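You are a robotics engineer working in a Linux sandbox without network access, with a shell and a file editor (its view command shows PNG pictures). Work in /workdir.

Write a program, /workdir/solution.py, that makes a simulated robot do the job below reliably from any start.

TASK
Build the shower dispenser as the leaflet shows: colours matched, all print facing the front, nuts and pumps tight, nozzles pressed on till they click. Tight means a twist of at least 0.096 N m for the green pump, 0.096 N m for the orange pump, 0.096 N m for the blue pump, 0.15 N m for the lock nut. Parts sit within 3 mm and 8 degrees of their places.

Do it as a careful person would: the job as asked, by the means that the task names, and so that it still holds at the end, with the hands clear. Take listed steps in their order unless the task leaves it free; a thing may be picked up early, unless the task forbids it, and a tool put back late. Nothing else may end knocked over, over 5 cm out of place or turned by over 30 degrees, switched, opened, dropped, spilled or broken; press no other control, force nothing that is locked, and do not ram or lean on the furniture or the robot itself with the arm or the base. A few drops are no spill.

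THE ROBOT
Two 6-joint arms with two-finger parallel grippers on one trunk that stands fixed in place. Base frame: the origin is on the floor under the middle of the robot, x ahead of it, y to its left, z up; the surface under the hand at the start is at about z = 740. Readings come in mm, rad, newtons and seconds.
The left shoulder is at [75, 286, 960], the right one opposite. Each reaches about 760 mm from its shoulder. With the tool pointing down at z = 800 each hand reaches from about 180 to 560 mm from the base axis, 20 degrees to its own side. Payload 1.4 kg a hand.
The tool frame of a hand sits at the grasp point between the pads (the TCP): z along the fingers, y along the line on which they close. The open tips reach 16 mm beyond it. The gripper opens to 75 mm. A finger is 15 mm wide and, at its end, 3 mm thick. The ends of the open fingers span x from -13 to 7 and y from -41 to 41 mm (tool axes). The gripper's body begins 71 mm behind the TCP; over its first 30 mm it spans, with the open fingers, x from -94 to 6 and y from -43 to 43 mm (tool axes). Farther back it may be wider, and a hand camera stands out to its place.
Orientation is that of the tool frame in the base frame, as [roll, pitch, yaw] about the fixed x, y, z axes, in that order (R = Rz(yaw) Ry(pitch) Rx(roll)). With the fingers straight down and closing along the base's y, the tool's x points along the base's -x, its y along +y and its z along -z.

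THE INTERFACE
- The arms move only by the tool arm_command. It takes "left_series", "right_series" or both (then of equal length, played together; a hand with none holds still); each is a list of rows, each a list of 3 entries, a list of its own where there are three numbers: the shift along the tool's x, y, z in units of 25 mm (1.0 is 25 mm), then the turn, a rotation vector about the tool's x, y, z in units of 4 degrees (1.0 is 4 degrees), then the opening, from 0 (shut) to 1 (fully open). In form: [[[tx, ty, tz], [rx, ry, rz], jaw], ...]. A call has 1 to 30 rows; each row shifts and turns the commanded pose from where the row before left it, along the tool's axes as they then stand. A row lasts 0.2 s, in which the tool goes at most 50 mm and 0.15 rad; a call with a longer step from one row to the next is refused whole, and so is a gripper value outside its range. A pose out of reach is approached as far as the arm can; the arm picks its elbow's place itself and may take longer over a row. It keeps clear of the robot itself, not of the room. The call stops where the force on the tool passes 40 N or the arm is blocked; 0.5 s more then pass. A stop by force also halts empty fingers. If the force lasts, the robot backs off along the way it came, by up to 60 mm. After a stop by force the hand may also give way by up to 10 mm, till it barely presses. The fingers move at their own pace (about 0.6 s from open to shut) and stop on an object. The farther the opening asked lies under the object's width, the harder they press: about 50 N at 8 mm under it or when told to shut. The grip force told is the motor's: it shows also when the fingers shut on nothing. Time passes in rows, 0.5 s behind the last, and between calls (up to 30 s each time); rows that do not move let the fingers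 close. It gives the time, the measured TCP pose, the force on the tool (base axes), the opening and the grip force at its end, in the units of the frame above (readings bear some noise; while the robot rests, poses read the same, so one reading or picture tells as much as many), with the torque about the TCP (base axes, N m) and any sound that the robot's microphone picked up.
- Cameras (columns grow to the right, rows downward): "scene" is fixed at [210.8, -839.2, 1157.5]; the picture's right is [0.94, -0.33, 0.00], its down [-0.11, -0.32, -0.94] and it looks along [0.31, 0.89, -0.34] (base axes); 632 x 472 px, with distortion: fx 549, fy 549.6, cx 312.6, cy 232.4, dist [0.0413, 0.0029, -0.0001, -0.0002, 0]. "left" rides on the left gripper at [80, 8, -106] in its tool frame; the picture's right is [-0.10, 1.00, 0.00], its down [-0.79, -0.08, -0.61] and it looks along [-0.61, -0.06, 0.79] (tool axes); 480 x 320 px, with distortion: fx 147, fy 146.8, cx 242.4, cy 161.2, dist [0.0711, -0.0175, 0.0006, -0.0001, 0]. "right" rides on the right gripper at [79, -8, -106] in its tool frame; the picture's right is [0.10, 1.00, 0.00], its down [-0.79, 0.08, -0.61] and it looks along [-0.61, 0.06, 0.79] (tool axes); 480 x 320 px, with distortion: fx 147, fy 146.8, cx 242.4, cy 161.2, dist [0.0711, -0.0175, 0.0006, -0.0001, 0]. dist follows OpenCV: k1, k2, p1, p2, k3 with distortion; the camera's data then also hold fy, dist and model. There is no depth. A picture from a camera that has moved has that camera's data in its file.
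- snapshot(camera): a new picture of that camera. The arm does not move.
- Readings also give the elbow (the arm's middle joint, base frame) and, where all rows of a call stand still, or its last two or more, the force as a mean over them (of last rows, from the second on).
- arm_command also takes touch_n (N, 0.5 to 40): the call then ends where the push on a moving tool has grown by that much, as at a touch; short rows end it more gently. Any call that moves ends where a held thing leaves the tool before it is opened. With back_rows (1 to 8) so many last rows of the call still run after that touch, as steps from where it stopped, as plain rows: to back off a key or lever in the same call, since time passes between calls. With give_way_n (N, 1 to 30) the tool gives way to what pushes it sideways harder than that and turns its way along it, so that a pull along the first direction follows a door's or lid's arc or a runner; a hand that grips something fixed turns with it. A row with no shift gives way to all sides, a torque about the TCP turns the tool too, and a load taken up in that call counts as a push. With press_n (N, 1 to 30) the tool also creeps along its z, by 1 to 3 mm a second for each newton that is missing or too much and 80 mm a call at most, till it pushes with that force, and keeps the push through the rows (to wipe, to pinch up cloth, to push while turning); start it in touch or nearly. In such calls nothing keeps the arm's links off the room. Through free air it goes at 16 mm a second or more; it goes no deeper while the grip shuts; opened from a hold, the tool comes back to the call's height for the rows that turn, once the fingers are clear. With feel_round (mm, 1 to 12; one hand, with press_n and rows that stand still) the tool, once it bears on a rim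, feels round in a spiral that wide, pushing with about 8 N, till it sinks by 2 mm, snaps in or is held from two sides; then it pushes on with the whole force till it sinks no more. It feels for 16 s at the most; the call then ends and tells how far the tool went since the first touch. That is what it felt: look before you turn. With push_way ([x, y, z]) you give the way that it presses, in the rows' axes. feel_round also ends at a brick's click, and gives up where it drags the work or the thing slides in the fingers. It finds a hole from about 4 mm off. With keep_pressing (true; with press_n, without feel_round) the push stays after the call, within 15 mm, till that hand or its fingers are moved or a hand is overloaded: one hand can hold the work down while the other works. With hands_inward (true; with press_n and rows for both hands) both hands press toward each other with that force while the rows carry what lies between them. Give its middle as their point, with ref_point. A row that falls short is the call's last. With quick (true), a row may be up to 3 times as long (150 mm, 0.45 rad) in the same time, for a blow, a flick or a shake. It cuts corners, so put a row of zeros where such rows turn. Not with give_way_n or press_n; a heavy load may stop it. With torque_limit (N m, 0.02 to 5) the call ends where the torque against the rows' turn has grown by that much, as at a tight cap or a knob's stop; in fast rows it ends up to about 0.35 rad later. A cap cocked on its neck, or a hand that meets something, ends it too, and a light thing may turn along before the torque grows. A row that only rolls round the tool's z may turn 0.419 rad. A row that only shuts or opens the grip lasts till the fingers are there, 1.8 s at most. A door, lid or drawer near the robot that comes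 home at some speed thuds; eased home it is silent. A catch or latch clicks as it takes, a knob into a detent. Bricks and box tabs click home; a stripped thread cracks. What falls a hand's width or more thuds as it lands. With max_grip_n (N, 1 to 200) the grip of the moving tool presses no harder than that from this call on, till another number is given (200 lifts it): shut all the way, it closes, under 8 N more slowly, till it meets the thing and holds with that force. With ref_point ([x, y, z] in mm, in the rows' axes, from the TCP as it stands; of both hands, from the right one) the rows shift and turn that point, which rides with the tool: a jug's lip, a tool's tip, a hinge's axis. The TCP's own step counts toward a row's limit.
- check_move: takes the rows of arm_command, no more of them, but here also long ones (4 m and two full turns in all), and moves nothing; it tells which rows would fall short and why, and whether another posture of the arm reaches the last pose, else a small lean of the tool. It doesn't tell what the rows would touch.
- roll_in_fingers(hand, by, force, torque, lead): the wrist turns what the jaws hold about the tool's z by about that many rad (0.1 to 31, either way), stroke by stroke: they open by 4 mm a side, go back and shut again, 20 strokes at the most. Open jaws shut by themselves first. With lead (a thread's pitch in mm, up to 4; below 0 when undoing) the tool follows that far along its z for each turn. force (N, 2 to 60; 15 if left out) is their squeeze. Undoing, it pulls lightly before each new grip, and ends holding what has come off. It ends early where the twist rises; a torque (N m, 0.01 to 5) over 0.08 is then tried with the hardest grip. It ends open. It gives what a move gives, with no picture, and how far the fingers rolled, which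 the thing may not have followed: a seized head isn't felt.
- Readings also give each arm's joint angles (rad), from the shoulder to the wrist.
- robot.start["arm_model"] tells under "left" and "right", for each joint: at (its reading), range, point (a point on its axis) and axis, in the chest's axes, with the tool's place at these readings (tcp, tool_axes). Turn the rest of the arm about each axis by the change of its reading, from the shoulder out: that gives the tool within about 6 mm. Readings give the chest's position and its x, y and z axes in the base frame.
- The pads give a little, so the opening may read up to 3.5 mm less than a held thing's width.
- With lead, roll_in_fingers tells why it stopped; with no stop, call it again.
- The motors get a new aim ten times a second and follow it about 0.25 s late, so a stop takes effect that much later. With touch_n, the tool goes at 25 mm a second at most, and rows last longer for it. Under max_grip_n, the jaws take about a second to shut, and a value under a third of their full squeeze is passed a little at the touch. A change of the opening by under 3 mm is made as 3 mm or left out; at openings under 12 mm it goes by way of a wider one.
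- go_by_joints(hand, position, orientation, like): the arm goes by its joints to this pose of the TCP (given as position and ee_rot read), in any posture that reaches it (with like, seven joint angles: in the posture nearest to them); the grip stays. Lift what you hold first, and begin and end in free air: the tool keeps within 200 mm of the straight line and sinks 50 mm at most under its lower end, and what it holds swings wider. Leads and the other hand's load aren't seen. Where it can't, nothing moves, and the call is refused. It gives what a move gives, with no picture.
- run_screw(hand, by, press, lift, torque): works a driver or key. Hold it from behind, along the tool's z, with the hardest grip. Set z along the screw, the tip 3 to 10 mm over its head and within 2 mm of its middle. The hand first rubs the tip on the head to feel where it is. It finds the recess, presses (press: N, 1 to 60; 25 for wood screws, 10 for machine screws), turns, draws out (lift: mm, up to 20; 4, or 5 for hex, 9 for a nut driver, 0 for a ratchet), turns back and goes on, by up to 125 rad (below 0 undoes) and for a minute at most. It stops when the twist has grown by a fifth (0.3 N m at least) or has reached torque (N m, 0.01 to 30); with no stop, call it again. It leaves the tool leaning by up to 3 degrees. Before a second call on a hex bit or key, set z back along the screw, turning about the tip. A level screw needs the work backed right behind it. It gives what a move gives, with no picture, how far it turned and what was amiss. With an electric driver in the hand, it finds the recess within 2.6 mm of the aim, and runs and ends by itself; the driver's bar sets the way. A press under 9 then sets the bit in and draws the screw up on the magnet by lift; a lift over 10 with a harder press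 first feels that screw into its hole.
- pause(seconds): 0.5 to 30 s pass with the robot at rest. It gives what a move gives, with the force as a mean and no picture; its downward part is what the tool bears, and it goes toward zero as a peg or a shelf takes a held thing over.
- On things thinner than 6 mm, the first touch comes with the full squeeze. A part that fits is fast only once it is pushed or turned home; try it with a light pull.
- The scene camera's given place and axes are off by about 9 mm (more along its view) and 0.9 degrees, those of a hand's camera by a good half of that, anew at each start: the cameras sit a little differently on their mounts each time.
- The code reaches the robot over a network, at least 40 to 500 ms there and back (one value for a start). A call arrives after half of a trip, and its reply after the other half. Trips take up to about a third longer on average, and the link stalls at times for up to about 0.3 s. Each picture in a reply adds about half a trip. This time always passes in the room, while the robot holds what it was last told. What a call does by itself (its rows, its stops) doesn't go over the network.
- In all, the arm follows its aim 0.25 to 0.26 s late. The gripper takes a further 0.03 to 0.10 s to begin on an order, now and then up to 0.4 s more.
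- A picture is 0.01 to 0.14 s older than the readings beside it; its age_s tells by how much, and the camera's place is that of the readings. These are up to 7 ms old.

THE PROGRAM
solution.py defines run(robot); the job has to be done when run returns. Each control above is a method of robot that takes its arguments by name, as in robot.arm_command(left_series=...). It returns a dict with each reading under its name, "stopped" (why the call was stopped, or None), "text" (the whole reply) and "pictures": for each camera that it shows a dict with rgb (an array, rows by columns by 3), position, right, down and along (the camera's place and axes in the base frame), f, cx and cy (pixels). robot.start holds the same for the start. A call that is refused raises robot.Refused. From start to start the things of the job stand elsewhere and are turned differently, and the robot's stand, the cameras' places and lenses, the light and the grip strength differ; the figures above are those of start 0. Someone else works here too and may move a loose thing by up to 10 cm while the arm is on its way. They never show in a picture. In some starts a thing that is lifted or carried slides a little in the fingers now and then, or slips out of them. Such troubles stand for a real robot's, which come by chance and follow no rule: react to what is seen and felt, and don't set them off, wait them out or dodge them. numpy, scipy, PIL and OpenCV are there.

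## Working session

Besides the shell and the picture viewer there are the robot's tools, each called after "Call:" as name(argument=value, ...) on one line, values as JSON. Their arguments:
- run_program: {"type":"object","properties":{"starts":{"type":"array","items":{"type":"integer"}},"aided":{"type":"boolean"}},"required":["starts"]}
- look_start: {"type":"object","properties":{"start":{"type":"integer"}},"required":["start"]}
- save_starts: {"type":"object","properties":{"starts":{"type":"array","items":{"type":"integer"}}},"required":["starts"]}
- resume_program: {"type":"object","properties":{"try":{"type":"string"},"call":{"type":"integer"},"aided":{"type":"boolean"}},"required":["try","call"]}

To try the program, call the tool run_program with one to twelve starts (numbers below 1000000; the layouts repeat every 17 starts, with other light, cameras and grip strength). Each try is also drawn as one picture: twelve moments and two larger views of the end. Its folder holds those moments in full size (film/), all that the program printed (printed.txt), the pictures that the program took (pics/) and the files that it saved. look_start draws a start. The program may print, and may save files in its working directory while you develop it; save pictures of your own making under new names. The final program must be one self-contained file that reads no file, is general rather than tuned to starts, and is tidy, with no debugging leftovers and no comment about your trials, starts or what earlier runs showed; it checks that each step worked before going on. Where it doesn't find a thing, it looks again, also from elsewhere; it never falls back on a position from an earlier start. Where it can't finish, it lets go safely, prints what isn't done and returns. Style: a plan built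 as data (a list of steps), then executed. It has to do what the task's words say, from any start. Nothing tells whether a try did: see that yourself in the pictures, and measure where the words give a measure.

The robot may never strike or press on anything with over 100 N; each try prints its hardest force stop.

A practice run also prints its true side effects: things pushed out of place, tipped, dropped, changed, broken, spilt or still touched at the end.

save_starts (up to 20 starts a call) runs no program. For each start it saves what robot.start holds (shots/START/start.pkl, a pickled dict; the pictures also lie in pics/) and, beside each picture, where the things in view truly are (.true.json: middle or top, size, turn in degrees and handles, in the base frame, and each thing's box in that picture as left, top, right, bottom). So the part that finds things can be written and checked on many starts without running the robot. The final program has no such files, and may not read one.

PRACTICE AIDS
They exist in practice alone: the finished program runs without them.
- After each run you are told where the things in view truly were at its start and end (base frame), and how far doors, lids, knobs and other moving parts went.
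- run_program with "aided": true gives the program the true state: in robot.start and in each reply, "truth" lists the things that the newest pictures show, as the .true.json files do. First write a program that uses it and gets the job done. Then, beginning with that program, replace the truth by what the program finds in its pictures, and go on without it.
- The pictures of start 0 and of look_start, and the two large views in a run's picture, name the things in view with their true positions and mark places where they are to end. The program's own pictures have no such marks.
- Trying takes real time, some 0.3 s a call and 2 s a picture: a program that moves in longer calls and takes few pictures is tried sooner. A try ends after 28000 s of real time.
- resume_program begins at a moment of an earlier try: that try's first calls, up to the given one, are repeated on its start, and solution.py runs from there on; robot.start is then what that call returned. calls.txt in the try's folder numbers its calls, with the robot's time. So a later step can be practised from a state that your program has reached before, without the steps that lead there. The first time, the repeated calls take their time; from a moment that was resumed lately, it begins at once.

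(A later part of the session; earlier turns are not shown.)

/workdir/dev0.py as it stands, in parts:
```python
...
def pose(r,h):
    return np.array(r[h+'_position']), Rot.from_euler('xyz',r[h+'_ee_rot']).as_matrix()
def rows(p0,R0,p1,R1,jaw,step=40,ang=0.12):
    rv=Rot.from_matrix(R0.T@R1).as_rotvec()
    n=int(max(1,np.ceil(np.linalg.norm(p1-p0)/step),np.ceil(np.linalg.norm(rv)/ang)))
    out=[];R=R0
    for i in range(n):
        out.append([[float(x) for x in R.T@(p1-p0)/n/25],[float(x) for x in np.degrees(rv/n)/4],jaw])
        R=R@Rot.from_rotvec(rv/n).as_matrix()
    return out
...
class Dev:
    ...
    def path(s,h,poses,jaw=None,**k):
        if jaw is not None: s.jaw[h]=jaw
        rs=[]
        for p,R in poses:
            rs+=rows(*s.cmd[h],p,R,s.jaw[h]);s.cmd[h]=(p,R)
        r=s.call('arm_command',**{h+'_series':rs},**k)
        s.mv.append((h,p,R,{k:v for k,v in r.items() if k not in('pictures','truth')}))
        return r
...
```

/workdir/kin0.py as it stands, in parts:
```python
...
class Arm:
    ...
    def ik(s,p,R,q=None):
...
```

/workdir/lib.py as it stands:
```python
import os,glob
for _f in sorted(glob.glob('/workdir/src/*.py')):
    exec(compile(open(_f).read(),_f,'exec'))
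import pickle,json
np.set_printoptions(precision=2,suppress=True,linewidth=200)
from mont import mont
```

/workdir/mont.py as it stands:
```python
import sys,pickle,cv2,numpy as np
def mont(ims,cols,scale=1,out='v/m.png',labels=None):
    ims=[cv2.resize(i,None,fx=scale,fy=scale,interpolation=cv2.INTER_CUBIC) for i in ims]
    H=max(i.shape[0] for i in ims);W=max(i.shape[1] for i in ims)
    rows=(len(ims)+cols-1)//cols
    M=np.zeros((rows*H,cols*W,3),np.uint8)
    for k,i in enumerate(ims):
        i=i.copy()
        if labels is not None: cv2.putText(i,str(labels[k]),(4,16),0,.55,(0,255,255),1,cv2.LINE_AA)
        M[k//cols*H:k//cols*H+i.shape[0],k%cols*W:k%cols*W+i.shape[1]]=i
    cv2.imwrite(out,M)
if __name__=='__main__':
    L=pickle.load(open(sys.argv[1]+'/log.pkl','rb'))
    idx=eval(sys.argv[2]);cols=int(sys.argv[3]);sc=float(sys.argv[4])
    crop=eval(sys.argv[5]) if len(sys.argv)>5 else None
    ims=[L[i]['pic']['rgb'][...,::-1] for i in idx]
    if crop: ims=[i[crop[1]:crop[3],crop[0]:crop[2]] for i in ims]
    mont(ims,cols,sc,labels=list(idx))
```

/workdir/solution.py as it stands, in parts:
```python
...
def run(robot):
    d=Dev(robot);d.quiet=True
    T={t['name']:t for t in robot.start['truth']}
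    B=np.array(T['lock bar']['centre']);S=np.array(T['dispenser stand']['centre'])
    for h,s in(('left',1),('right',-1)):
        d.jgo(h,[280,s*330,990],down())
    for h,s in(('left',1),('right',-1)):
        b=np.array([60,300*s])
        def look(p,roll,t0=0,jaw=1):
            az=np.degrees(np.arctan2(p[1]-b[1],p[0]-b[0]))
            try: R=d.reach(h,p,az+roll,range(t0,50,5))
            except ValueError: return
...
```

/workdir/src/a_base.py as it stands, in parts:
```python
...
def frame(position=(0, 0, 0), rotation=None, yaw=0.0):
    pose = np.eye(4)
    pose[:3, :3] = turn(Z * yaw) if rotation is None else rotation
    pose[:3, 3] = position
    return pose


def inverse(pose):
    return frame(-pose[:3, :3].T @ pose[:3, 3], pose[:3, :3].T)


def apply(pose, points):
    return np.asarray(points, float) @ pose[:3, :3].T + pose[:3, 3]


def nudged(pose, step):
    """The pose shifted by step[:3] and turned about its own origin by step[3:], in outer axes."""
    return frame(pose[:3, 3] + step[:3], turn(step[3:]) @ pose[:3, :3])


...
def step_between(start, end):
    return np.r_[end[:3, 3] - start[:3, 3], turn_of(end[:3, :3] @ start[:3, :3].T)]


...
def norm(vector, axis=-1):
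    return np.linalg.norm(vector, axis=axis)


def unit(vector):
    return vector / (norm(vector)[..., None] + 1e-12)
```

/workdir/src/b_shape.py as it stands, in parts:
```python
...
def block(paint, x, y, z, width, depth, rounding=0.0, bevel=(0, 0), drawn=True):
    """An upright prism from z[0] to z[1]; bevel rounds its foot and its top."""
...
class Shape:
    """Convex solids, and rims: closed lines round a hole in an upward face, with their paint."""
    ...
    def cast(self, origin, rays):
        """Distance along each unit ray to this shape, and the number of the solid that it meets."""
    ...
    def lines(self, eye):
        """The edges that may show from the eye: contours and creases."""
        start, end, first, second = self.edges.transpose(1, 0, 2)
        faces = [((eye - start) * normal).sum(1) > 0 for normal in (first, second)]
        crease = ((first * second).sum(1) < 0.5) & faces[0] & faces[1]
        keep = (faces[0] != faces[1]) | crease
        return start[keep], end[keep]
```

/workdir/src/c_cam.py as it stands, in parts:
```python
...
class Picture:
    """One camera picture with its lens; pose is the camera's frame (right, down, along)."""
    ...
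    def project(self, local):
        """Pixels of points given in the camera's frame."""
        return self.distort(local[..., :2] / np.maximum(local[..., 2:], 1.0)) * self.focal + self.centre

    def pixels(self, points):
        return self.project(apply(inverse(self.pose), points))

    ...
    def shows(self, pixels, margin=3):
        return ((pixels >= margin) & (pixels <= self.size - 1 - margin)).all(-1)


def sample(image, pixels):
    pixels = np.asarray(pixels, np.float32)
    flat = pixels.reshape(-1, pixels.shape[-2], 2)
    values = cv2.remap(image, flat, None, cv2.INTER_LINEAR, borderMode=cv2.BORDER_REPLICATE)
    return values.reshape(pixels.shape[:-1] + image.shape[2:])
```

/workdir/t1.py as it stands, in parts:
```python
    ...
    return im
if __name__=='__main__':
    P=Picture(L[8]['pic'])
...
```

```bash
cd /workdir; cat > devfit.py <<'E'
from lib import *
import scipy.sparse as sp
class Th:
    def __init__(s,name,kind,pose): s.name,s.kind,s.pose=name,kind,pose
D0=dict(pt=4,ph=24,pitch=62,po=54.5,pw=3,py=8,px=106,pd=14,pz=114,sd=8,sz=131.5,sl=57,sy0=-32,sy1=-20,sh=14,sw=3,
 fh=110,fr=5,fb0=3,fb1=4,nd=22,ni=15,
 bh=27,bs=10,
 cd=32,c0=100,c1=116,ud=14,c2=124,std=7,td=4,
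 zd=22,zh=19,sp=34,spw=6,sp0=12,sp1=18,
 nud=22,nub=2,
 rl=175,rw=40,rt0=100,rt1=110,rlw=10,rbl=185,rbw=60,rbt=4)
def shapes(d):
    class O: pass
    o=O();o.__dict__.update(d);S={}
    so=[block('steel',0,0,(0,o.pt),240,88)]
    for i in(-1,0,1):
        x=i*o.pitch;e=(o.po-o.pw)/2
        for s in(-1,1):
            so.append(block('steel',x+s*e,o.py,(o.pt,o.ph),o.pw,o.po))
            so.append(block('steel',x,o.py+s*e,(o.pt,o.ph),o.po,o.pw))
        so.append(block('black',x,(o.sy0+o.sy1)/2,(o.pt,o.sh),o.sl,o.sy1-o.sy0))
    for s in(-1,1):
        so.append(rod('steel',s*o.px,o.py,(o.pt,o.pz),o.pd));so.append(rod('steel',s*o.px,o.py,(o.pz,o.sz),o.sd,(0,1)))
    S['dispenser stand']=Shape(so)
    for c in COLOURS:
        S[c+' flask']=Shape([block(c,0,0,(0,o.fh),46,46,o.fr,(o.fb0,o.fb1)),rod(c,0,0,(o.fh-1,130),o.nd)])
        S[c+' nameplate']=Shape([block(c,0,0,(0,28),50,4)])
        S[c+' pump']=Shape([rod(c,0,0,(o.c0,o.c1),o.cd,(0,1.5)),rod(c,0,0,(o.c1-1,o.c2),o.ud),rod('white',0,0,(o.c2-1,134),o.std),rod('white',0,0,(0,o.c0),o.td)])
        S[c+' nozzle']=Shape([rod(c,0,0,(0,o.zh),o.zd,(0,1.5)),block(c,0,-o.sp/2,(o.sp0,o.sp1),o.spw,o.sp)])
    S['lock bar']=Shape([block('black',0,0,(0,6),240,40)])
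    S['lock nut']=Shape([rod('steel',0,0,(0,16),o.nud,(0,o.nub))])
    S['rack']=Shape([block('wood',0,0,(0,o.rbt),o.rbl,o.rbw),block('wood',0,0,(o.rt0,o.rt1),o.rl,o.rw)]+[block('wood',s*(o.rl-o.rlw)/2,0,(o.rbt,o.rt0),o.rlw,o.rw) for s in(-1,1)])
    S['holder']=Shape([block('wood',0,0,(0,4),240,24,drawn=False),block('wood',0,0,(0,14),210,12,drawn=False)])
    return S
def things_of(truth):
    out=[]
    for t in truth:
        T=frame([*t['centre'][:2],t['foot_top_z'][0]],yaw=t['yaw']*DEG)
        if 'nozzle' in t['name']: T=T@frame([0,11.5,0])
        out.append(Th(t['name'],t['name'],T))
        if t['name']=='blue pump': out.append(Th('rack','rack',frame([*t['centre'][:2],740],yaw=-90*DEG)))
        if t['name']=='blue nameplate': out.append(Th('holder','holder',frame([*t['centre'][:2],740],yaw=-90*DEG)))
    return out
def samples(P,things,S,which,spacing=2.5):
    out=[];eye=P.pose[:3,3];C=inverse(P.pose)
    for k in which:
        t=things[k];sh=S[t.kind];le=apply(inverse(t.pose),eye)
        for si,so in enumerate(sh.solids):
            if not so.drawn: continue
            a,b=Shape([so]).lines(le);M=C@t.pose
            ca,cb=apply(M,a),apply(M,b);ok=(ca[:,2]>20)&(cb[:,2]>20);a,b,ca,cb=a[ok],b[ok],ca[ok],cb[ok]
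            if not len(a): continue
            ln=np.minimum(norm(P.project(ca)-P.project(cb)),400);n=np.maximum(1,(ln/spacing).round().astype(int))
            e=np.repeat(np.arange(len(a)),n);f=(np.arange(len(e))-np.repeat(np.cumsum(n)-n,n)+.5)/n[e]
            x=a[e]+(b-a)[e]*f[:,None];dd=unit(b-a)[e]
            u=P.project(apply(M,x));tg=unit(P.project(apply(M,x+dd*.1))-u)
            ok=P.shows(u,4)
            out.append(np.c_[np.full(len(e),k),np.full(len(e),si),x,u,tg[:,1],-tg[:,0],(ln/n)[e]/spacing,norm(apply(M,x))][ok])
    A=np.vstack(out);u,n=A[:,5:7],A[:,7:9]
    rays=P.rays(np.vstack([u,u-n*.7,u+n*.7]))@P.pose[:3,:3].T
    dep=np.full(len(rays),np.inf);paint=np.full(len(rays),'table',object)
    for t in things:
        d,w=S[t.kind].cast(apply(inverse(t.pose),eye),rays@t.pose[:3,:3]);h=d<dep;dep[h]=d[h];paint[h]=np.array([s.paint for s in S[t.kind].solids],object)[w[h]]
    N=len(A);dep=dep.reshape(3,N);paint=paint.reshape(3,N)
    ok=dep[0]>A[:,10]-.4
    if getattr(P,'mask',None) is not None: ok&=P.mask[u[:,1].astype(int),u[:,0].astype(int)]==0
    same=paint[1]==paint[2]
    ok&=~(same&(paint[1]!='steel'))
    return A[ok],paint[1][ok],paint[2][ok]
COL=dict(table=(1.13,1,.72),steel=(1.02,1,.92),white=(1.02,1,.92),wood=(1.45,1,.52),green=(.5,1,.5),blue=(.55,1,1.6),orange=(2.1,1,.28))
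def chan(a,b):
    if a==b: return np.r_[np.ones(3)/3*.6,0]
    if a=='black': return np.r_[np.ones(3)/3,1]
    if b=='black': return np.r_[-np.ones(3)/3,1]
    if {a,b}<={'steel','white','table','wood'}: return np.r_[np.ones(3)/3,0]
    return np.r_[unit(unit(np.array(COL[b]))-unit(np.array(COL[a]))),1]
def measure(P,A,pa,pb,R,sig):
    off=np.arange(-R-1,R+1.01,.5);u,n=A[:,5:7],A[:,7:9];t=n[:,::-1]*[1,-1]
    pr=sum(sample(P.rgb,u[:,None]+n[:,None]*off[None,:,None]+t[:,None]*k) for k in(-1,0,1))/3
    g=(pr[:,2:]-pr[:,:-2]);off=off[1:-1]
    W=np.array([chan(a,b) for a,b in zip(pa,pb)])
    s=np.where(W[:,3:]>0,(g*W[:,None,:3]).sum(2),norm(g)*W[:,:1]*1.7)
    pk=(s[:,1:-1]>=s[:,:-2])&(s[:,1:-1]>s[:,2:])
    sc=np.where(pk,np.maximum(s[:,1:-1],0),0)*np.exp(-off[1:-1]**2/2/sig**2);j=sc.argmax(1)+1;i=np.arange(len(A))
    a,b,c=s[i,j-1],s[i,j],s[i,j+1]
    o=off[j]+.25*(a-c)/np.minimum(a-2*b+c,-1e-6)
    w=np.where(sc.max(1)>0,b*b/(b*b+36),0)*A[:,9]
    return np.clip(o,-R,R),w
def jac(P,things,A):
    Xw=np.array([apply(things[int(a[0])].pose,a[2:5]) for a in A]);u=P.pixels(Xw)
    G=np.stack([((P.pixels(Xw+e*.01)-u)*A[:,7:9]).sum(1)/.01 for e in np.eye(3)],1)
    return Xw,G
def fitcam(P,things,S,which,sched=((12,8),(8,5),(5,3),(3,1.5),(2,1),(2,1))):
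    for R,sig in sched:
        A,pa,pb=samples(P,things,S,which);o,w=measure(P,A,pa,pb,R,sig);Xw,G=jac(P,things,A)
        J=-np.c_[G,np.cross(Xw-P.pose[:3,3],G)];x=np.zeros(6);pri=np.diag(1/np.array([20,20,20,.1,.1,.1])**2);e=step_between(P.read_pose,P.pose)
        for it in range(6):
            r=o-J@x;ww=w/(1+(r/(sig*.5))**2)**2/sig**2
            x=np.linalg.solve(J.T@(J*ww[:,None])+pri,J.T@(ww*o)-pri@e)
        P.pose=nudged(P.pose,x)
    P.cov=np.linalg.inv(J.T@(J*ww[:,None])+pri)
    return (w*(np.abs(r)<.7)).sum()/A[:,9].sum()
def coarse(P,things,S,which):
    best=None;p0=P.pose
    g=np.stack([cv2.Sobel(cv2.GaussianBlur(P.rgb,(0,0),1.5),cv2.CV_32F,*d).mean(2) for d in((1,0),(0,1))],-1)/8
    A,pa,pb=samples(P,things,S,which,5);Xw,G=jac(P,things,A);J=-np.c_[G,np.cross(Xw-P.pose[:3,3],G)]
    r=np.arange(-7,7.1,.7)*DEG;sc=[];Cs=apply(inverse(p0),Xw)
    H=np.array(list(itertools.product(r,r,r[::2])));R=Rotation.from_rotvec(H).as_matrix()
    u=P.project(Cs@R);v=np.abs((sample(g,u)*A[:,7:9]).sum(-1));v=(np.minimum(v,8)*A[:,9]).sum(1)
    P.pose=p0@frame(rotation=R[v.argmax()])
def handmask(P,jaw):
    dark=(P.raw.max(2)<100)&(P.raw.max(2).astype(int)-P.raw.min(2)<22)
    reg=np.zeros(dark.shape,np.uint8);cv2.fillPoly(reg,[np.array([[185,128],[300,128],[385,225],[330,320],[150,320],[100,215]])],1)
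    return cv2.dilate(cv2.morphologyEx((dark&(reg>0)).astype(np.uint8),cv2.MORPH_OPEN,np.ones((3,3))),np.ones((9,9)))
def overlay(P,things,S,which,sc=3,crop=None):
    im=cv2.resize(P.raw[...,::-1],None,fx=sc,fy=sc,interpolation=cv2.INTER_CUBIC)
    A,pa,pb=samples(P,things,S,which,1.5)
    for u in A[:,5:7]: 
        x,y=((u+.5)*sc-.5).round().astype(int);im[y,x]=(255,0,255)
    if crop is not None:
        lo=np.maximum(A[:,5:7].min(0)-crop,0)*sc;hi=(A[:,5:7].max(0)+crop)*sc;im=im[int(lo[1]):int(hi[1]),int(lo[0]):int(hi[0])]
    return im
def alltruth(L):
    T={}
    for l in L:
        for t in l['truth'] or []: T[(t['name'],tuple(np.round(np.array(t['centre'])/15)) if 'nut' in t['name'] else 0)]=t
    return list(T.values())
E
cat > t3.py <<'E'
from devfit import *
import sys,time
S=shapes(D0);out=[]
for run in ['004_start0','006_start16','006_start1','006_start3','006_start13','006_start31','006_start26']:
    L=pickle.load(open(f'runs/{run}/log.pkl','rb'));things=things_of(alltruth(L));t0=time.time()
    which=[i for i,t in enumerate(things) if t.kind in('lock bar','dispenser stand') or 'flask' in t.kind or 'nameplate' in t.kind]
    q=[]
    for i,l in enumerate(L):
        P=Picture(l['pic']);P.mask=handmask(P,0) if l['cam']!='scene' else None
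        try:
            coarse(P,things,S,which);f=fitcam(P,things,S,which,((6,4),(5,3),(3,1.5),(2,1),(2,1)))
        except Exception as e: f=0
        out.append((run,i,P.pose,f));q.append(f)
    print(run,np.array(q),time.time()-t0,flush=True)
pickle.dump(out,open('cams.pkl','wb'))
E
export OMP_NUM_THREADS=1 OPENBLAS_NUM_THREADS=1; python3 t3.py
```

```text
004_start0 [0.77 0.79 0.68 0.52 0.49 0.5  0.63 0.55 0.51 0.54 0.64 0.57 0.46 0.51 0.38 0.54 0.43 0.32 0.43 0.37 0.63] 6.531120538711548
006_start16 [0.47 0.54 0.56 0.56 0.56 0.35 0.58 0.5  0.31 0.28 0.31 0.32 0.51 0.43 0.43 0.31 0.44 0.47 0.35 0.6  0.61 0.64 0.62 0.63 0.53 0.49 0.48 0.47 0.44 0.46 0.43 0.38 0.32 0.57 0.36 0.45 0.58 0.43 0.47] 12.421572208404541
006_start1 [0.53 0.63 0.63 0.65 0.61 0.38 0.41 0.64 0.36 0.39 0.41 0.48 0.62 0.52 0.5  0.45 0.54 0.55 0.53 0.78 0.71 0.72 0.74 0.76 0.63 0.51 0.6  0.67 0.61 0.54 0.54 0.63 0.69 0.46 0.51 0.52 0.53 0.79 0.1 ] 11.906624555587769
006_start3 [0.61 0.49 0.52 0.57 0.49 0.45 0.36 0.28 0.28 0.34 0.44 0.43 0.36 0.42 0.46 0.45 0.31 0.31 0.37 0.7  0.65 0.63 0.68 0.67 0.59 0.57 0.35 0.59 0.58 0.5  0.5  0.55 0.59 0.5  0.53 0.55 0.51 0.75 0.22] 11.427807092666626
006_start13 [0.52 0.5  0.5  0.5  0.49 0.4  0.38 0.31 0.42 0.5  0.55 0.38 0.53 0.47 0.4  0.44 0.53 0.2  0.43 0.62 0.59 0.64 0.64 0.66 0.27 0.28 0.35 0.4  0.19 0.32 0.25 0.4  0.35 0.34 0.33 0.37 0.27 0.61 0.56] 11.422036409378052
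006_start31 [0.68 0.69 0.72 0.69 0.69 0.4  0.47 0.58 0.62 0.54 0.44 0.28 0.57 0.56 0.38 0.61 0.42 0.49 0.33 0.65 0.77 0.8  0.79 0.78 0.54 0.52 0.48 0.54 0.5  0.48 0.48 0.45 0.43 0.4  0.49 0.52 0.67 0.7  0.23] 11.249515295028687
006_start26 [0.66 0.65 0.68 0.67 0.67 0.56 0.65 0.5  0.6  0.49 0.61 0.52 0.59 0.54 0.5  0.65 0.43 0.52 0.52 0.72 0.87 0.82 0.82 0.84 0.43 0.53 0.36 0.57 0.51 0.41 0.33 0.3  0.54 0.55 0.53 0.51 0.7  0.12 0.2 ] 11.485229015350342
```

```bash
cd /workdir; cat > t4.py <<'E'
from devfit import *
import sys,time,os
cams=pickle.load(open('cams.pkl','rb'));D=dict(D0)
if os.path.exists('dims.pkl'): D.update(pickle.load(open('dims.pkl','rb')))
keys=[k for k in D if k not in('sw','ni','bh','bs','fr','fb0','fb1','nub')]
runs={};views=[]
for run,i,T,f in cams:
    if run not in runs:
        L=pickle.load(open(f'runs/{run}/log.pkl','rb'));th=things_of(alltruth(L));runs[run]=(L,th,[t.pose for t in th],len(runs))
    if f>.42:
        P=Picture(runs[run][0][i]['pic']);P.pose=T;P.mask=handmask(P,0) if runs[run][0][i]['cam']!='scene' else None
        views.append((run,i,P))
def bb(sh): return np.array([[s.corners.min(0),s.corners.max(0)] for s in sh.solids])
for R,sig in eval(sys.argv[1]):
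    S=shapes(D);B={k:bb(v) for k,v in S.items()};dB={k:[] for k in S}
    for k in keys:
        S2=shapes({**D,k:D[k]+.01})
        for n in S: dB[n].append((bb(S2[n])-B[n])/.01)
    dB={k:np.array(v) for k,v in dB.items()}
    nk=len(keys);N=nk+len(runs)*20*3;H=np.zeros((N,N));g=np.zeros(N);back=[];tot=[]
    for run,i,P in views:
        _,things,_,ri=runs[run]
        A,pa,pb=samples(P,things,S,[k for k,t in enumerate(things) if t.kind!='holder']);o,w=measure(P,A,pa,pb,R,sig);Xw,G=jac(P,things,A)
        Jc=-np.c_[G,np.cross(Xw-P.pose[:3,3],G)];J=np.zeros((len(A),nk+60))
        for k,t in enumerate(things):
            m=A[:,0]==k
            if not m.any(): continue
            si=A[m,1].astype(int);b=B[t.kind][si];f=(A[m,2:5]-b[:,0])/(b[:,1]-b[:,0]);d=dB[t.kind][:,si]
            dx=d[:,:,0]*(1-f)+d[:,:,1]*f;J[m,:nk]=(dx*(G[m]@t.pose[:3,:3])).sum(2).T
            J[m,nk+3*k:nk+3*k+3]=np.c_[G[m,:2],np.cross(Xw[m]-t.pose[:3,3],G[m])[:,2]]
        ww=w/(1+(o/(sig*.6))**2)**2/.5**2/4;tot.append((w*(np.abs(o)<.7)).sum()/A[:,9].sum())
        pri=np.diag(1/np.array([20,20,20,.1,.1,.1])**2)
        Hc=np.linalg.inv(Jc.T@(Jc*ww[:,None])+pri);Hx=Jc.T@(J*ww[:,None]);gc=Jc.T@(ww*o)-pri@step_between(P.read_pose,P.pose)
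        idx=np.r_[np.arange(nk),nk+ri*60+np.arange(60)]
        H[np.ix_(idx,idx)]+=J.T@(J*ww[:,None])-Hx.T@Hc@Hx;g[idx]+=J.T@(ww*o)-Hx.T@Hc@gc;back.append((P,Hc,Hx,gc,idx));P.cov=Hc;P.q=tot[-1]
    H[np.arange(nk),np.arange(nk)]+=1/2**2
    for run,(L,th,p0,ri) in runs.items():
        for k in range(20):
            j=nk+ri*60+3*k+np.arange(3);s=np.array([.3,.3,.005]);H[j,j]+=1/s**2
            if k<len(th): g[j]-=step_between(p0[k],th[k].pose)[[0,1,5]]/s**2
    x=np.linalg.solve(H,g)*1.2
    for j,k in enumerate(keys): D[k]+=x[j]
    for P,Hc,Hx,gc,idx in back: P.pose=nudged(P.pose,Hc@(gc-Hx@x[idx]))
    for run,(L,th,p0,ri) in runs.items():
        for k,t in enumerate(th): a=x[nk+ri*60+3*k:][:3];t.pose=nudged(t.pose,np.array([a[0],a[1],0,0,0,a[2]]))
    print(np.mean(tot),' '.join(f'{k}={D[k]:.1f}' for k in keys),flush=True)
pickle.dump(D,open('dims.pkl','wb'))
new={(r,i):P for r,i,P in views}
pickle.dump([(r,i,new[r,i].pose,new[r,i].q) if (r,i) in new else (r,i,T,f) for r,i,T,f in cams],open('cams.pkl','wb'))
pickle.dump({r:v[1] for r,v in runs.items()},open('things.pkl','wb'))
E
export OMP_NUM_THREADS=1 OPENBLAS_NUM_THREADS=1; time python3 t4.py "[(4,3),(4,3),(4,2),(3,2),(3,1.5),(3,1.5),(2,1),(2,1)]" | tail -3
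cat > t5.py <<'E'
from devfit import *
import sys
cams={(r,i):T for r,i,T,f in pickle.load(open('cams.pkl','rb'))};S=shapes(pickle.load(open('dims.pkl','rb')));TH=pickle.load(open('things.pkl','rb'))
ims=[]
for run,i,kinds,sc in eval(sys.argv[1]):
    L=pickle.load(open(f'runs/{run}/log.pkl','rb'));P=Picture(L[i]['pic']);P.pose=cams[run,i];th=TH[run]
    ims.append(overlay(P,th,S,[k for k,t in enumerate(th) if any(x in t.kind for x in kinds.split())],sc,6))
mont(ims,int(sys.argv[2]),out='v/a.png')
E
python3 t5.py "[('004_start0',8,'stand',4),('004_start0',11,'stand',5)]" 2
```

```text
0.6375673170795008 pt=3.0 ph=24.5 pitch=61.7 po=52.9 pw=0.1 py=7.8 px=106.2 pd=13.6 pz=113.0 sd=7.4 sz=130.4 sl=56.3 sy0=-30.0 sy1=-18.6 sh=22.7 fh=102.8 nd=22.8 cd=31.7 c0=97.9 c1=115.1 ud=15.2 c2=123.0 std=7.1 td=4.6 zd=21.1 zh=17.7 sp=33.7 spw=6.9 sp0=12.4 sp1=14.0 nud=20.4 rl=179.8 rw=38.9 rt0=98.3 rt1=107.1 rlw=7.6 rbl=181.1 rbw=62.7 rbt=0.5
0.6506142126064337 pt=3.1 ph=24.6 pitch=61.8 po=53.0 pw=0.1 py=7.8 px=106.2 pd=13.6 pz=113.0 sd=7.5 sz=130.5 sl=56.4 sy0=-30.0 sy1=-18.7 sh=23.4 fh=102.8 nd=22.8 cd=31.7 c0=97.9 c1=115.0 ud=15.1 c2=123.0 std=7.1 td=4.9 zd=21.1 zh=17.7 sp=33.8 spw=6.9 sp0=12.5 sp1=13.8 nud=20.6 rl=179.7 rw=38.9 rt0=98.3 rt1=107.1 rlw=7.6 rbl=180.9 rbw=62.5 rbt=0.5
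0.6540349122198545 pt=3.3 ph=24.6 pitch=61.8 po=53.1 pw=0.0 py=7.8 px=106.1 pd=13.6 pz=113.1 sd=7.6 sz=130.5 sl=56.4 sy0=-29.9 sy1=-18.8 sh=24.0 fh=102.8 nd=22.8 cd=31.7 c0=97.9 c1=115.0 ud=15.1 c2=123.0 std=7.1 td=5.0 zd=21.1 zh=17.8 sp=33.8 spw=7.0 sp0=12.5 sp1=13.6 nud=20.7 rl=179.6 rw=38.9 rt0=98.4 rt1=107.2 rlw=7.6 rbl=180.8 rbw=62.4 rbt=0.4
real	1m14.175s
user	1m13.315s
sys	0m0.711s
```

View /workdir/v/a.png

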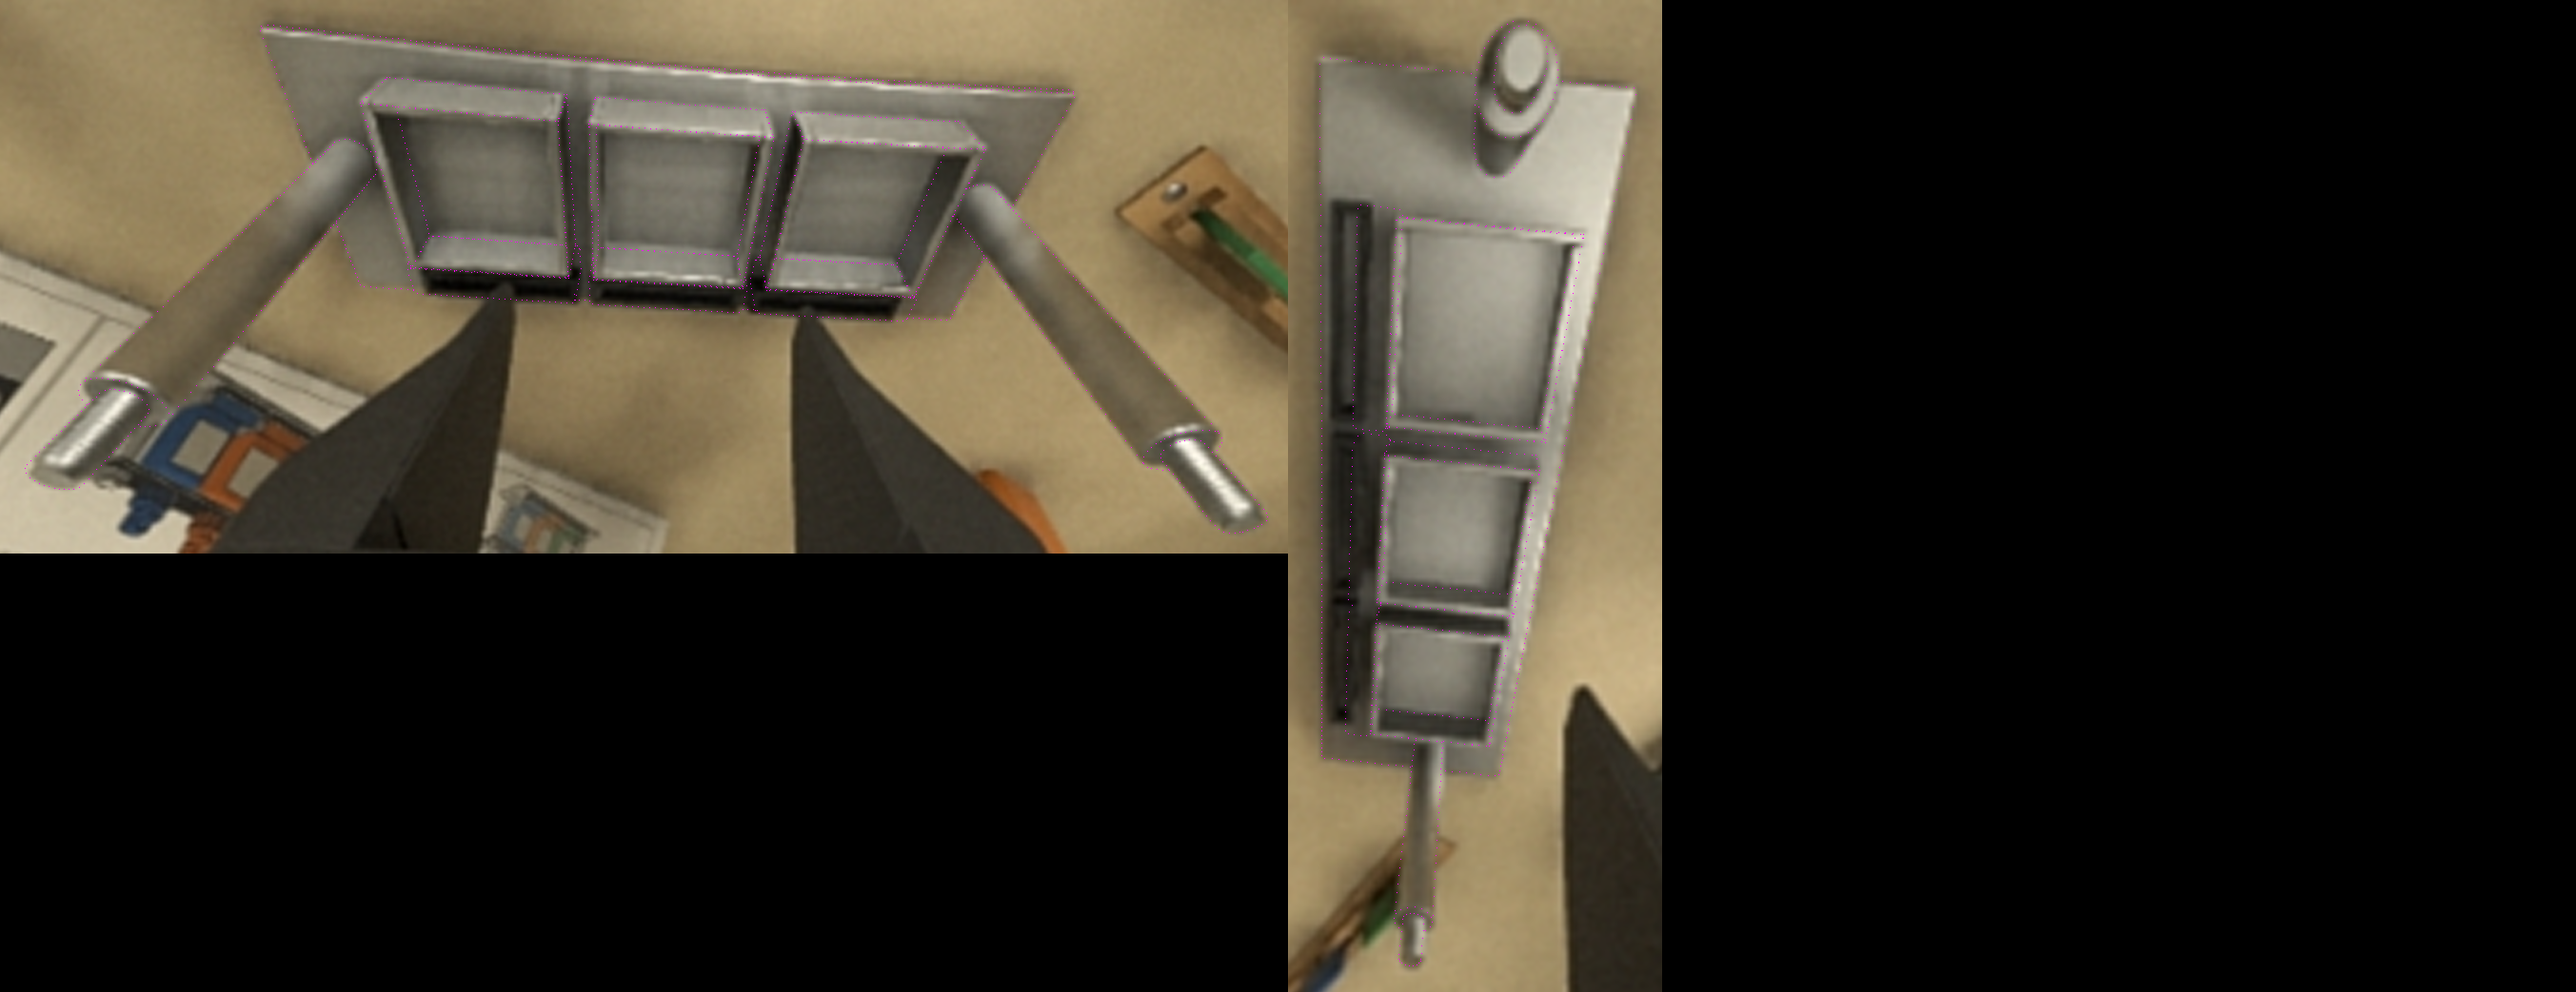

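```bash
cd /workdir; cat > t6.py <<'E'
from devfit import *
cams=pickle.load(open('cams.pkl','rb'));TH=pickle.load(open('things.pkl','rb'));LL={}
def views(minq=.55):
    for run,i,T,f in cams:
        if f<minq: continue
        if run not in LL: LL[run]=pickle.load(open(f'runs/{run}/log.pkl','rb'))
        P=Picture(LL[run][i]['pic']);P.pose=T;P.cam=LL[run][i]['cam'];P.run=run;P.i=i;P.read=LL[run][i]['read']
        yield P
def avg(kind,f,xs,ys,sc,test,minq=.55,gain=1.):
    a,b=np.meshgrid(np.arange(xs[0],xs[1],1/sc),np.arange(ys[1],ys[0],-1/sc));acc=0;n=0;cnt=0
    for P in views(minq):
        m=handmask(P,0)
        for t in TH[P.run]:
            if kind in t.kind:
                for pts in f(a,b):
                    e=apply(inverse(t.pose),P.pose[:3,3])-pts[len(pts)//2,pts.shape[1]//2]
                    if not test(e): continue
                    u=P.pixels(apply(t.pose,pts)).astype(np.float32)
                    w=(cv2.remap(1-m,u,None,0)*(300/norm(e))**4)[...,None]
                    acc=acc+cv2.remap(P.rgb,u,None,cv2.INTER_CUBIC)*w;n=n+w;cnt+=1
    print(cnt)
    im=(acc/(n+1e-9)).astype(np.float32);im=im+1.0*(im-cv2.GaussianBlur(im,(0,0),sc*1.5))
    im=(255*np.clip(im*gain/255,0,1)**.7).astype(np.uint8)[...,::-1].copy()
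    for x in range(-200,200,5):
        u=int((x-xs[0])*sc);cv2.line(im,(u,0),(u,6),(0,0,255));v=int((ys[1]-x)*sc);cv2.line(im,(0,v),(6,v),(0,0,255))
        if x%10==0: cv2.putText(im,str(x),(u-8,18),0,.35,(0,0,255));cv2.putText(im,str(x),(8,v+4),0,.35,(0,0,255))
    return im
if __name__=='__main__':
    top=lambda z:lambda a,b:[np.stack([a+k*62,b,a*0+z],-1) for k in(-1,0,1)]
    ims=[avg('stand',top(z),(-36,36),(-45,45),5,lambda e:abs(e[1])<.15*e[2] and abs(e[0])<.9*e[2]) for z in(12,18,24)]
    ims+=[avg('stand',lambda a,b:[np.stack([a+k*62,a*0+y,b],-1) for k in(-1,0,1)],(-36,36),(-10,45),5,lambda e:-e[1]>.5*e[2]) for y in(-32,-19)]
    ims+=[avg('stand',lambda a,b:[np.stack([a*0+k*90,a,b],-1) for k in(-1,1)],(-45,27),(-10,45),5,lambda e:abs(e[0])>.4*e[2] and abs(e[1])<.3*e[2])]
    mont(ims,3,out='v/a.png')
E
python3 t6.py
```

```text
57
56
56
36
42
72
```

View /workdir/v/a.png

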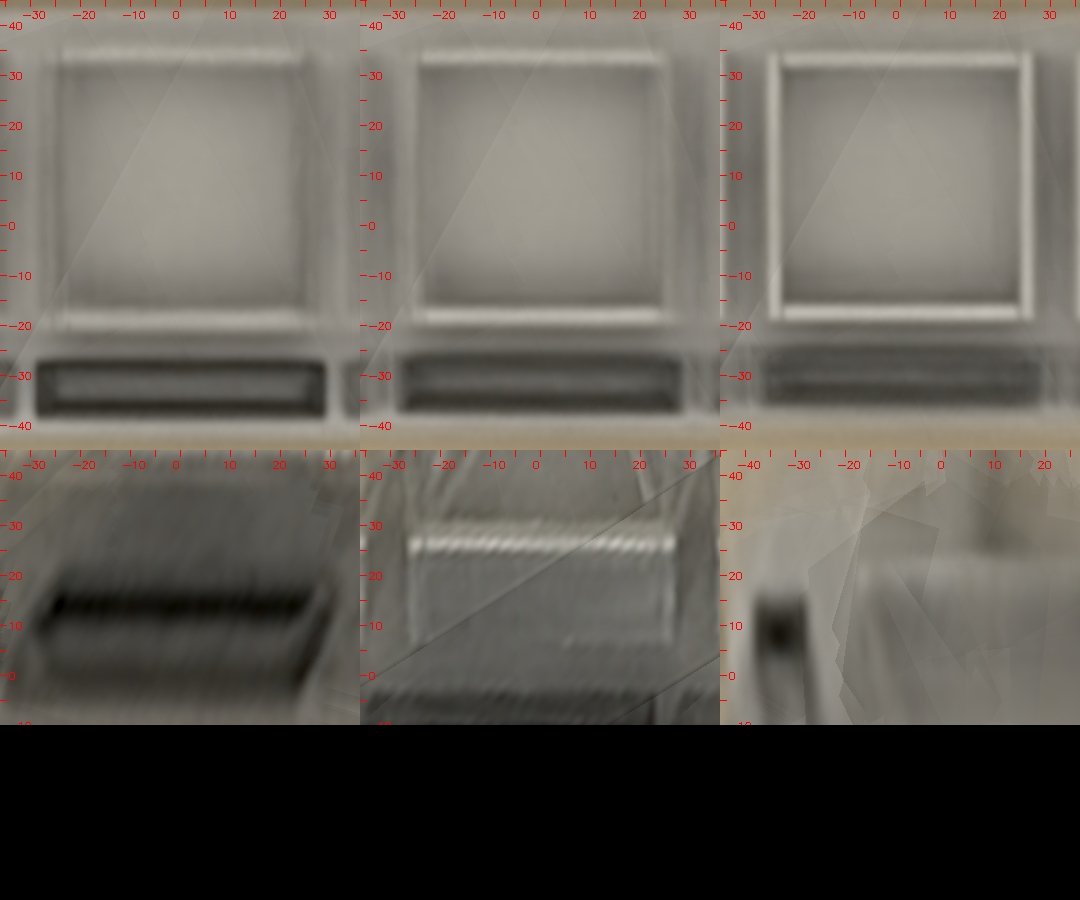

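```bash
cd /workdir; cat > t7.py <<'E'
from t6 import *
def radial(kind,xs,ys,sc,test,minq=.5):
    "side view on the plane through the axis that faces the camera"
    a,b=np.meshgrid(np.arange(xs[0],xs[1],1/sc),np.arange(ys[1],ys[0],-1/sc))
top=lambda z:lambda a,b:[np.stack([a,b,a*0+z],-1)]
side=lambda y:lambda a,b:[np.stack([a,a*0+y,b],-1)]
sidex=lambda x:lambda a,b:[np.stack([a*0+x,a,b],-1)]
st=lambda k:lambda e:norm(e[:2])<k*e[2]
ims=[avg('bar',top(6),(-125,125),(-36,36),4,st(.8),gain=1.3)]
r=[avg('blue flask',top(130),(-36,36),(-36,36),4,st(.8),.45),avg('nut',top(16),(-20,20),(-36,36),4,st(.4),.45),avg('blue nozzle',top(17),(-20,20),(-50,22),4,st(.5),.45),avg('blue pump',top(116),(-25,25),(-36,36),4,st(.6),.45)]
ims.append(np.hstack(r))
ims.append(avg('holder',top(14),(-125,125),(-20,20),4,lambda e:abs(e[1])<.25*e[2],.45))
W=1000
cv2.imwrite('v/a.png',np.vstack([np.pad(i,((0,0),(0,W-i.shape[1]),(0,0))) for i in ims]))
# side views from scene camera
ims=[]
from t1 import rect
for s,n in((0,'blue flask'),(13,'green flask'),(13,'green pump'),(16,'orange pump'),(13,'orange nozzle'),(0,'orange nozzle'),(0,'lock nut')):
    S=pickle.load(open(f'shots/{s}/start.pkl','rb'));P=Picture(S['pictures']['scene'])
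    t=[t for t in json.load(open(f'shots/{s}/pics/000_scene.true.json'))['things'] if t['name']==n][0]
    b=np.array(t['box'])+[-5,-5,5,5];im=P.raw[b[1]:b[3],b[0]:b[2],::-1];ims.append(cv2.resize(im,None,fx=4,fy=4,interpolation=cv2.INTER_LANCZOS4))
H=max(i.shape[0] for i in ims);B=np.hstack([np.pad(i,((0,H-i.shape[0]),(0,0),(0,0))) for i in ims]);A=cv2.imread('v/a.png')
W=max(A.shape[1],B.shape[1]);cv2.imwrite('v/a.png',np.vstack([np.pad(i,((0,0),(0,W-i.shape[1]),(0,0))) for i in (A,B)]))
E
python3 t7.py
```

```text
118
16
86
31
1
111
```

View /workdir/v/a.png

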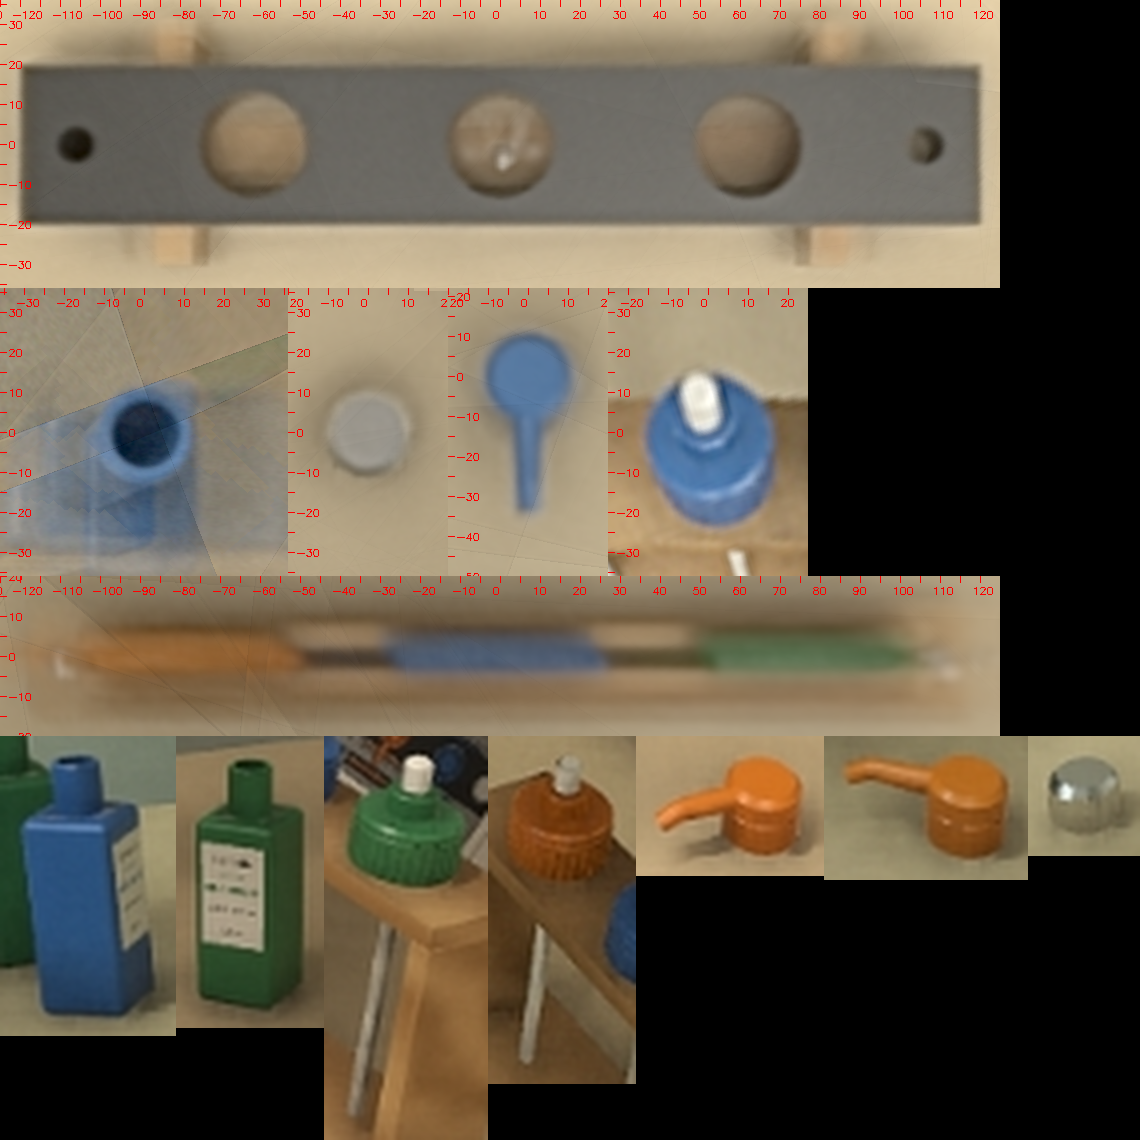

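```bash
cd /workdir; export OMP_NUM_THREADS=1 OPENBLAS_NUM_THREADS=1; python3 - <<'E'
import pickle
D=pickle.load(open('dims.pkl','rb'));D.update(pt=6,ph=26,pitch=62,po=53,pw=2.5,py=8,sy0=-38.5,sy1=-27.5,sh=15,sl=57,sp0=11,sp1=17,rbt=4,px=106);pickle.dump(D,open('dims.pkl','wb'))
E
sed -i "s/not in('sw',/not in('pw','sw',/" t4.py; python3 t4.py "[(3,2),(3,1.5),(3,1.5),(2,1),(2,1),(2,1),(2,1),(2,1)]" | tail -2
cat > t8.py <<'E'
from t6 import *
from kin0 import Arm
from scipy.optimize import least_squares
from collections import defaultdict
S0=pickle.load(open('shots/0/start.pkl','rb'));G=defaultdict(list)
for P in views(.55):
    if P.cam!='scene': G[P.run,P.cam].append(P)
import sys
data={}
for (run,h),Ps in G.items():
    A=Arm(S0,h);rows=[]
    for P in Ps:
        T=frame(P.read[h+'_position'],Rotation.from_euler('xyz',P.read[h+'_ee_rot']).as_matrix())
        q=A.ik(T[:3,3],T[:3,:3],np.array(P.read[h+'_joint angles'])[[0,1,3,4,5,6]]);M=inverse(T)@P.read_pose
        true=P.pose@inverse(M);e=step_between(T,true);rows.append((q,M,P.pose,P.i))
        if run=='006_start31': print(h,P.i,q,e[:3].round(1),(e[3:]/DEG).round(1))
    data[run,h]=rows
pickle.dump(data,open('armdata.pkl','wb'))
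E
python3 t8.py
```

```text
0.6653914237810462 pt=4.5 ph=24.7 pitch=62.1 po=53.2 py=7.9 px=106.1 pd=13.6 pz=113.4 sd=7.6 sz=130.6 sl=57.0 sy0=-38.4 sy1=-27.6 sh=14.2 fh=102.8 nd=22.9 cd=31.7 c0=97.9 c1=115.0 ud=15.1 c2=123.1 std=7.2 td=5.2 zd=21.1 zh=17.8 sp=33.8 spw=6.7 sp0=12.4 sp1=14.6 nud=21.1 rl=179.5 rw=39.0 rt0=98.5 rt1=107.2 rlw=7.5 rbl=180.7 rbw=62.4 rbt=0.5
0.6652107627704488 pt=4.5 ph=24.7 pitch=62.1 po=53.2 py=7.9 px=106.1 pd=13.6 pz=113.4 sd=7.7 sz=130.6 sl=57.0 sy0=-38.4 sy1=-27.6 sh=14.2 fh=102.8 nd=22.9 cd=31.7 c0=98.0 c1=115.0 ud=15.1 c2=123.1 std=7.2 td=5.2 zd=21.1 zh=17.8 sp=33.8 spw=6.7 sp0=12.4 sp1=14.6 nud=21.2 rl=179.5 rw=39.0 rt0=98.6 rt1=107.2 rlw=7.5 rbl=180.6 rbw=62.2 rbt=0.4
left 0 [0.17 0.05 1.69 1.39 1.57 0.15] [-0.3  0.2  2. ] [ 1.8 -0.1 -0.6]
left 1 [0.34 0.24 1.63 1.27 1.57 0.01] [-1.2  0.4  3. ] [ 2.1 -0.4 -0.5]
left 2 [0.34 0.24 1.63 1.27 1.57 0.01] [-0.8  0.4  3.3] [ 2.1 -0.3 -0.5]
left 3 [0.34 0.24 1.63 1.27 1.57 0.01] [-0.7  0.1  3.4] [ 2.1 -0.4 -0.5]
left 4 [0.34 0.24 1.63 1.27 1.57 0.01] [-0.7  0.1  3.6] [ 2.2 -0.4 -0.5]
left 6 [0.57 0.67 1.14 1.34 1.57 0.79] [ 0.3 -1.8 -0.7] [ 2.5 -1.1 -1. ]
left 7 [0.54 0.52 1.38 1.26 1.57 1.63] [ 1.6 -0.3 -0.9] [ 2.9 -1.2 -1. ]
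left 8 [0.42 0.81 0.93 1.31 1.57 1.65] [ 1.5 -1.7 -0.4] [ 2.9 -0.7 -0.7]
left 9 [0.44 0.92 0.71 1.33 1.56 0.73] [ 0.4 -0.8 -0. ] [ 2.5 -0.5 -0.3]
left 12 [ 0.56  0.92  0.7   1.33  1.58 -0.72] [-2.4  2.7  2. ] [ 2.3 -0.3 -0.3]
left 13 [ 0.6   0.83  0.92  1.31  1.58 -1.65] [-0.6  4.4  2.8] [ 2.8 -0.1 -0.5]
left 15 [ 0.21  0.49  1.42  1.24  1.58 -0.79] [-2.1 -1.1  3.5] [ 1.9  0.4 -1. ]
left 17 [-0.08  0.39  1.56  1.2   1.57 -0.  ] [-1.6 -2.9  2.1] [ 1.5  0.5 -0.9]
right 19 [0.17 0.06 1.69 1.39 1.57 0.14] [-3.8 -6.9 -0.4] [-1.5  1.2  0.7]
right 20 [0.63 0.43 1.38 1.34 1.57 0.01] [ 1.4 -9.6 -0.7] [-2.2  0.3  0.7]
right 21 [0.63 0.43 1.37 1.34 1.57 0.01] [ 1.2 -9.5 -0.8] [-2.2  0.3  0.7]
right 22 [0.63 0.43 1.37 1.34 1.57 0.  ] [ 1.  -9.6 -0.9] [-2.2  0.3  0.7]
right 23 [0.63 0.43 1.37 1.34 1.57 0.  ] [ 1.  -9.5 -0.9] [-2.2  0.3  0.7]
right 24 [0.83 0.96 0.59 1.41 1.57 0.  ] [  2.4 -10.3  -4. ] [-2.4 -0.2  0.5]
right 25 [ 0.9   0.86  0.82  1.3   1.58 -0.8 ] [ 9.  -7.8 -2.8] [-2.3 -0.7  0.4]
right 26 [ 0.93  0.77  0.99  1.3   1.58 -1.64] [ 9.9 -1.2 -2.1] [-1.6 -1.2  0.5]
right 27 [ 0.79  1.02  0.58  1.28  1.59 -1.66] [ 8.7 -0.4 -2.3] [-1.7 -0.5  0.5]
right 28 [ 0.76  1.    0.63  1.09  1.59 -0.74] [ 5.4 -6.1 -4.8] [-2.7 -0.2  0.3]
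right 29 [ 0.7   0.93  0.77  0.93  1.58 -0.01] [-0.1 -8.  -8.3] [-2.8  0.3  0.3]
right 30 [ 0.7   0.81  1.03  0.71  1.58 -0.  ] [ 0.1 -8.1 -9.1] [-2.7  0.4  0.1]
right 31 [0.65 0.97 0.65 1.07 1.55 0.72] [-5.1 -6.  -8.9] [-2.2  0.9  0.6]
right 34 [0.33 0.63 1.21 1.31 1.57 0.8 ] [-7.8 -1.8 -2.5] [-1.6  1.1  0.9]
right 35 [0.19 0.88 0.75 1.43 1.57 0.  ] [-4.3 -5.2 -2.5] [-1.8  1.3  0.8]
right 36 [0.26 0.43 1.51 1.21 1.57 0.  ] [-2.8 -8.  -1.3] [-1.8  1.2  0.7]
right 37 [ 0.38  0.3   1.68  1.17  1.57 -1.27] [ 7.9 -5.8 -0.7] [-2.1  0.2  0.7]
```

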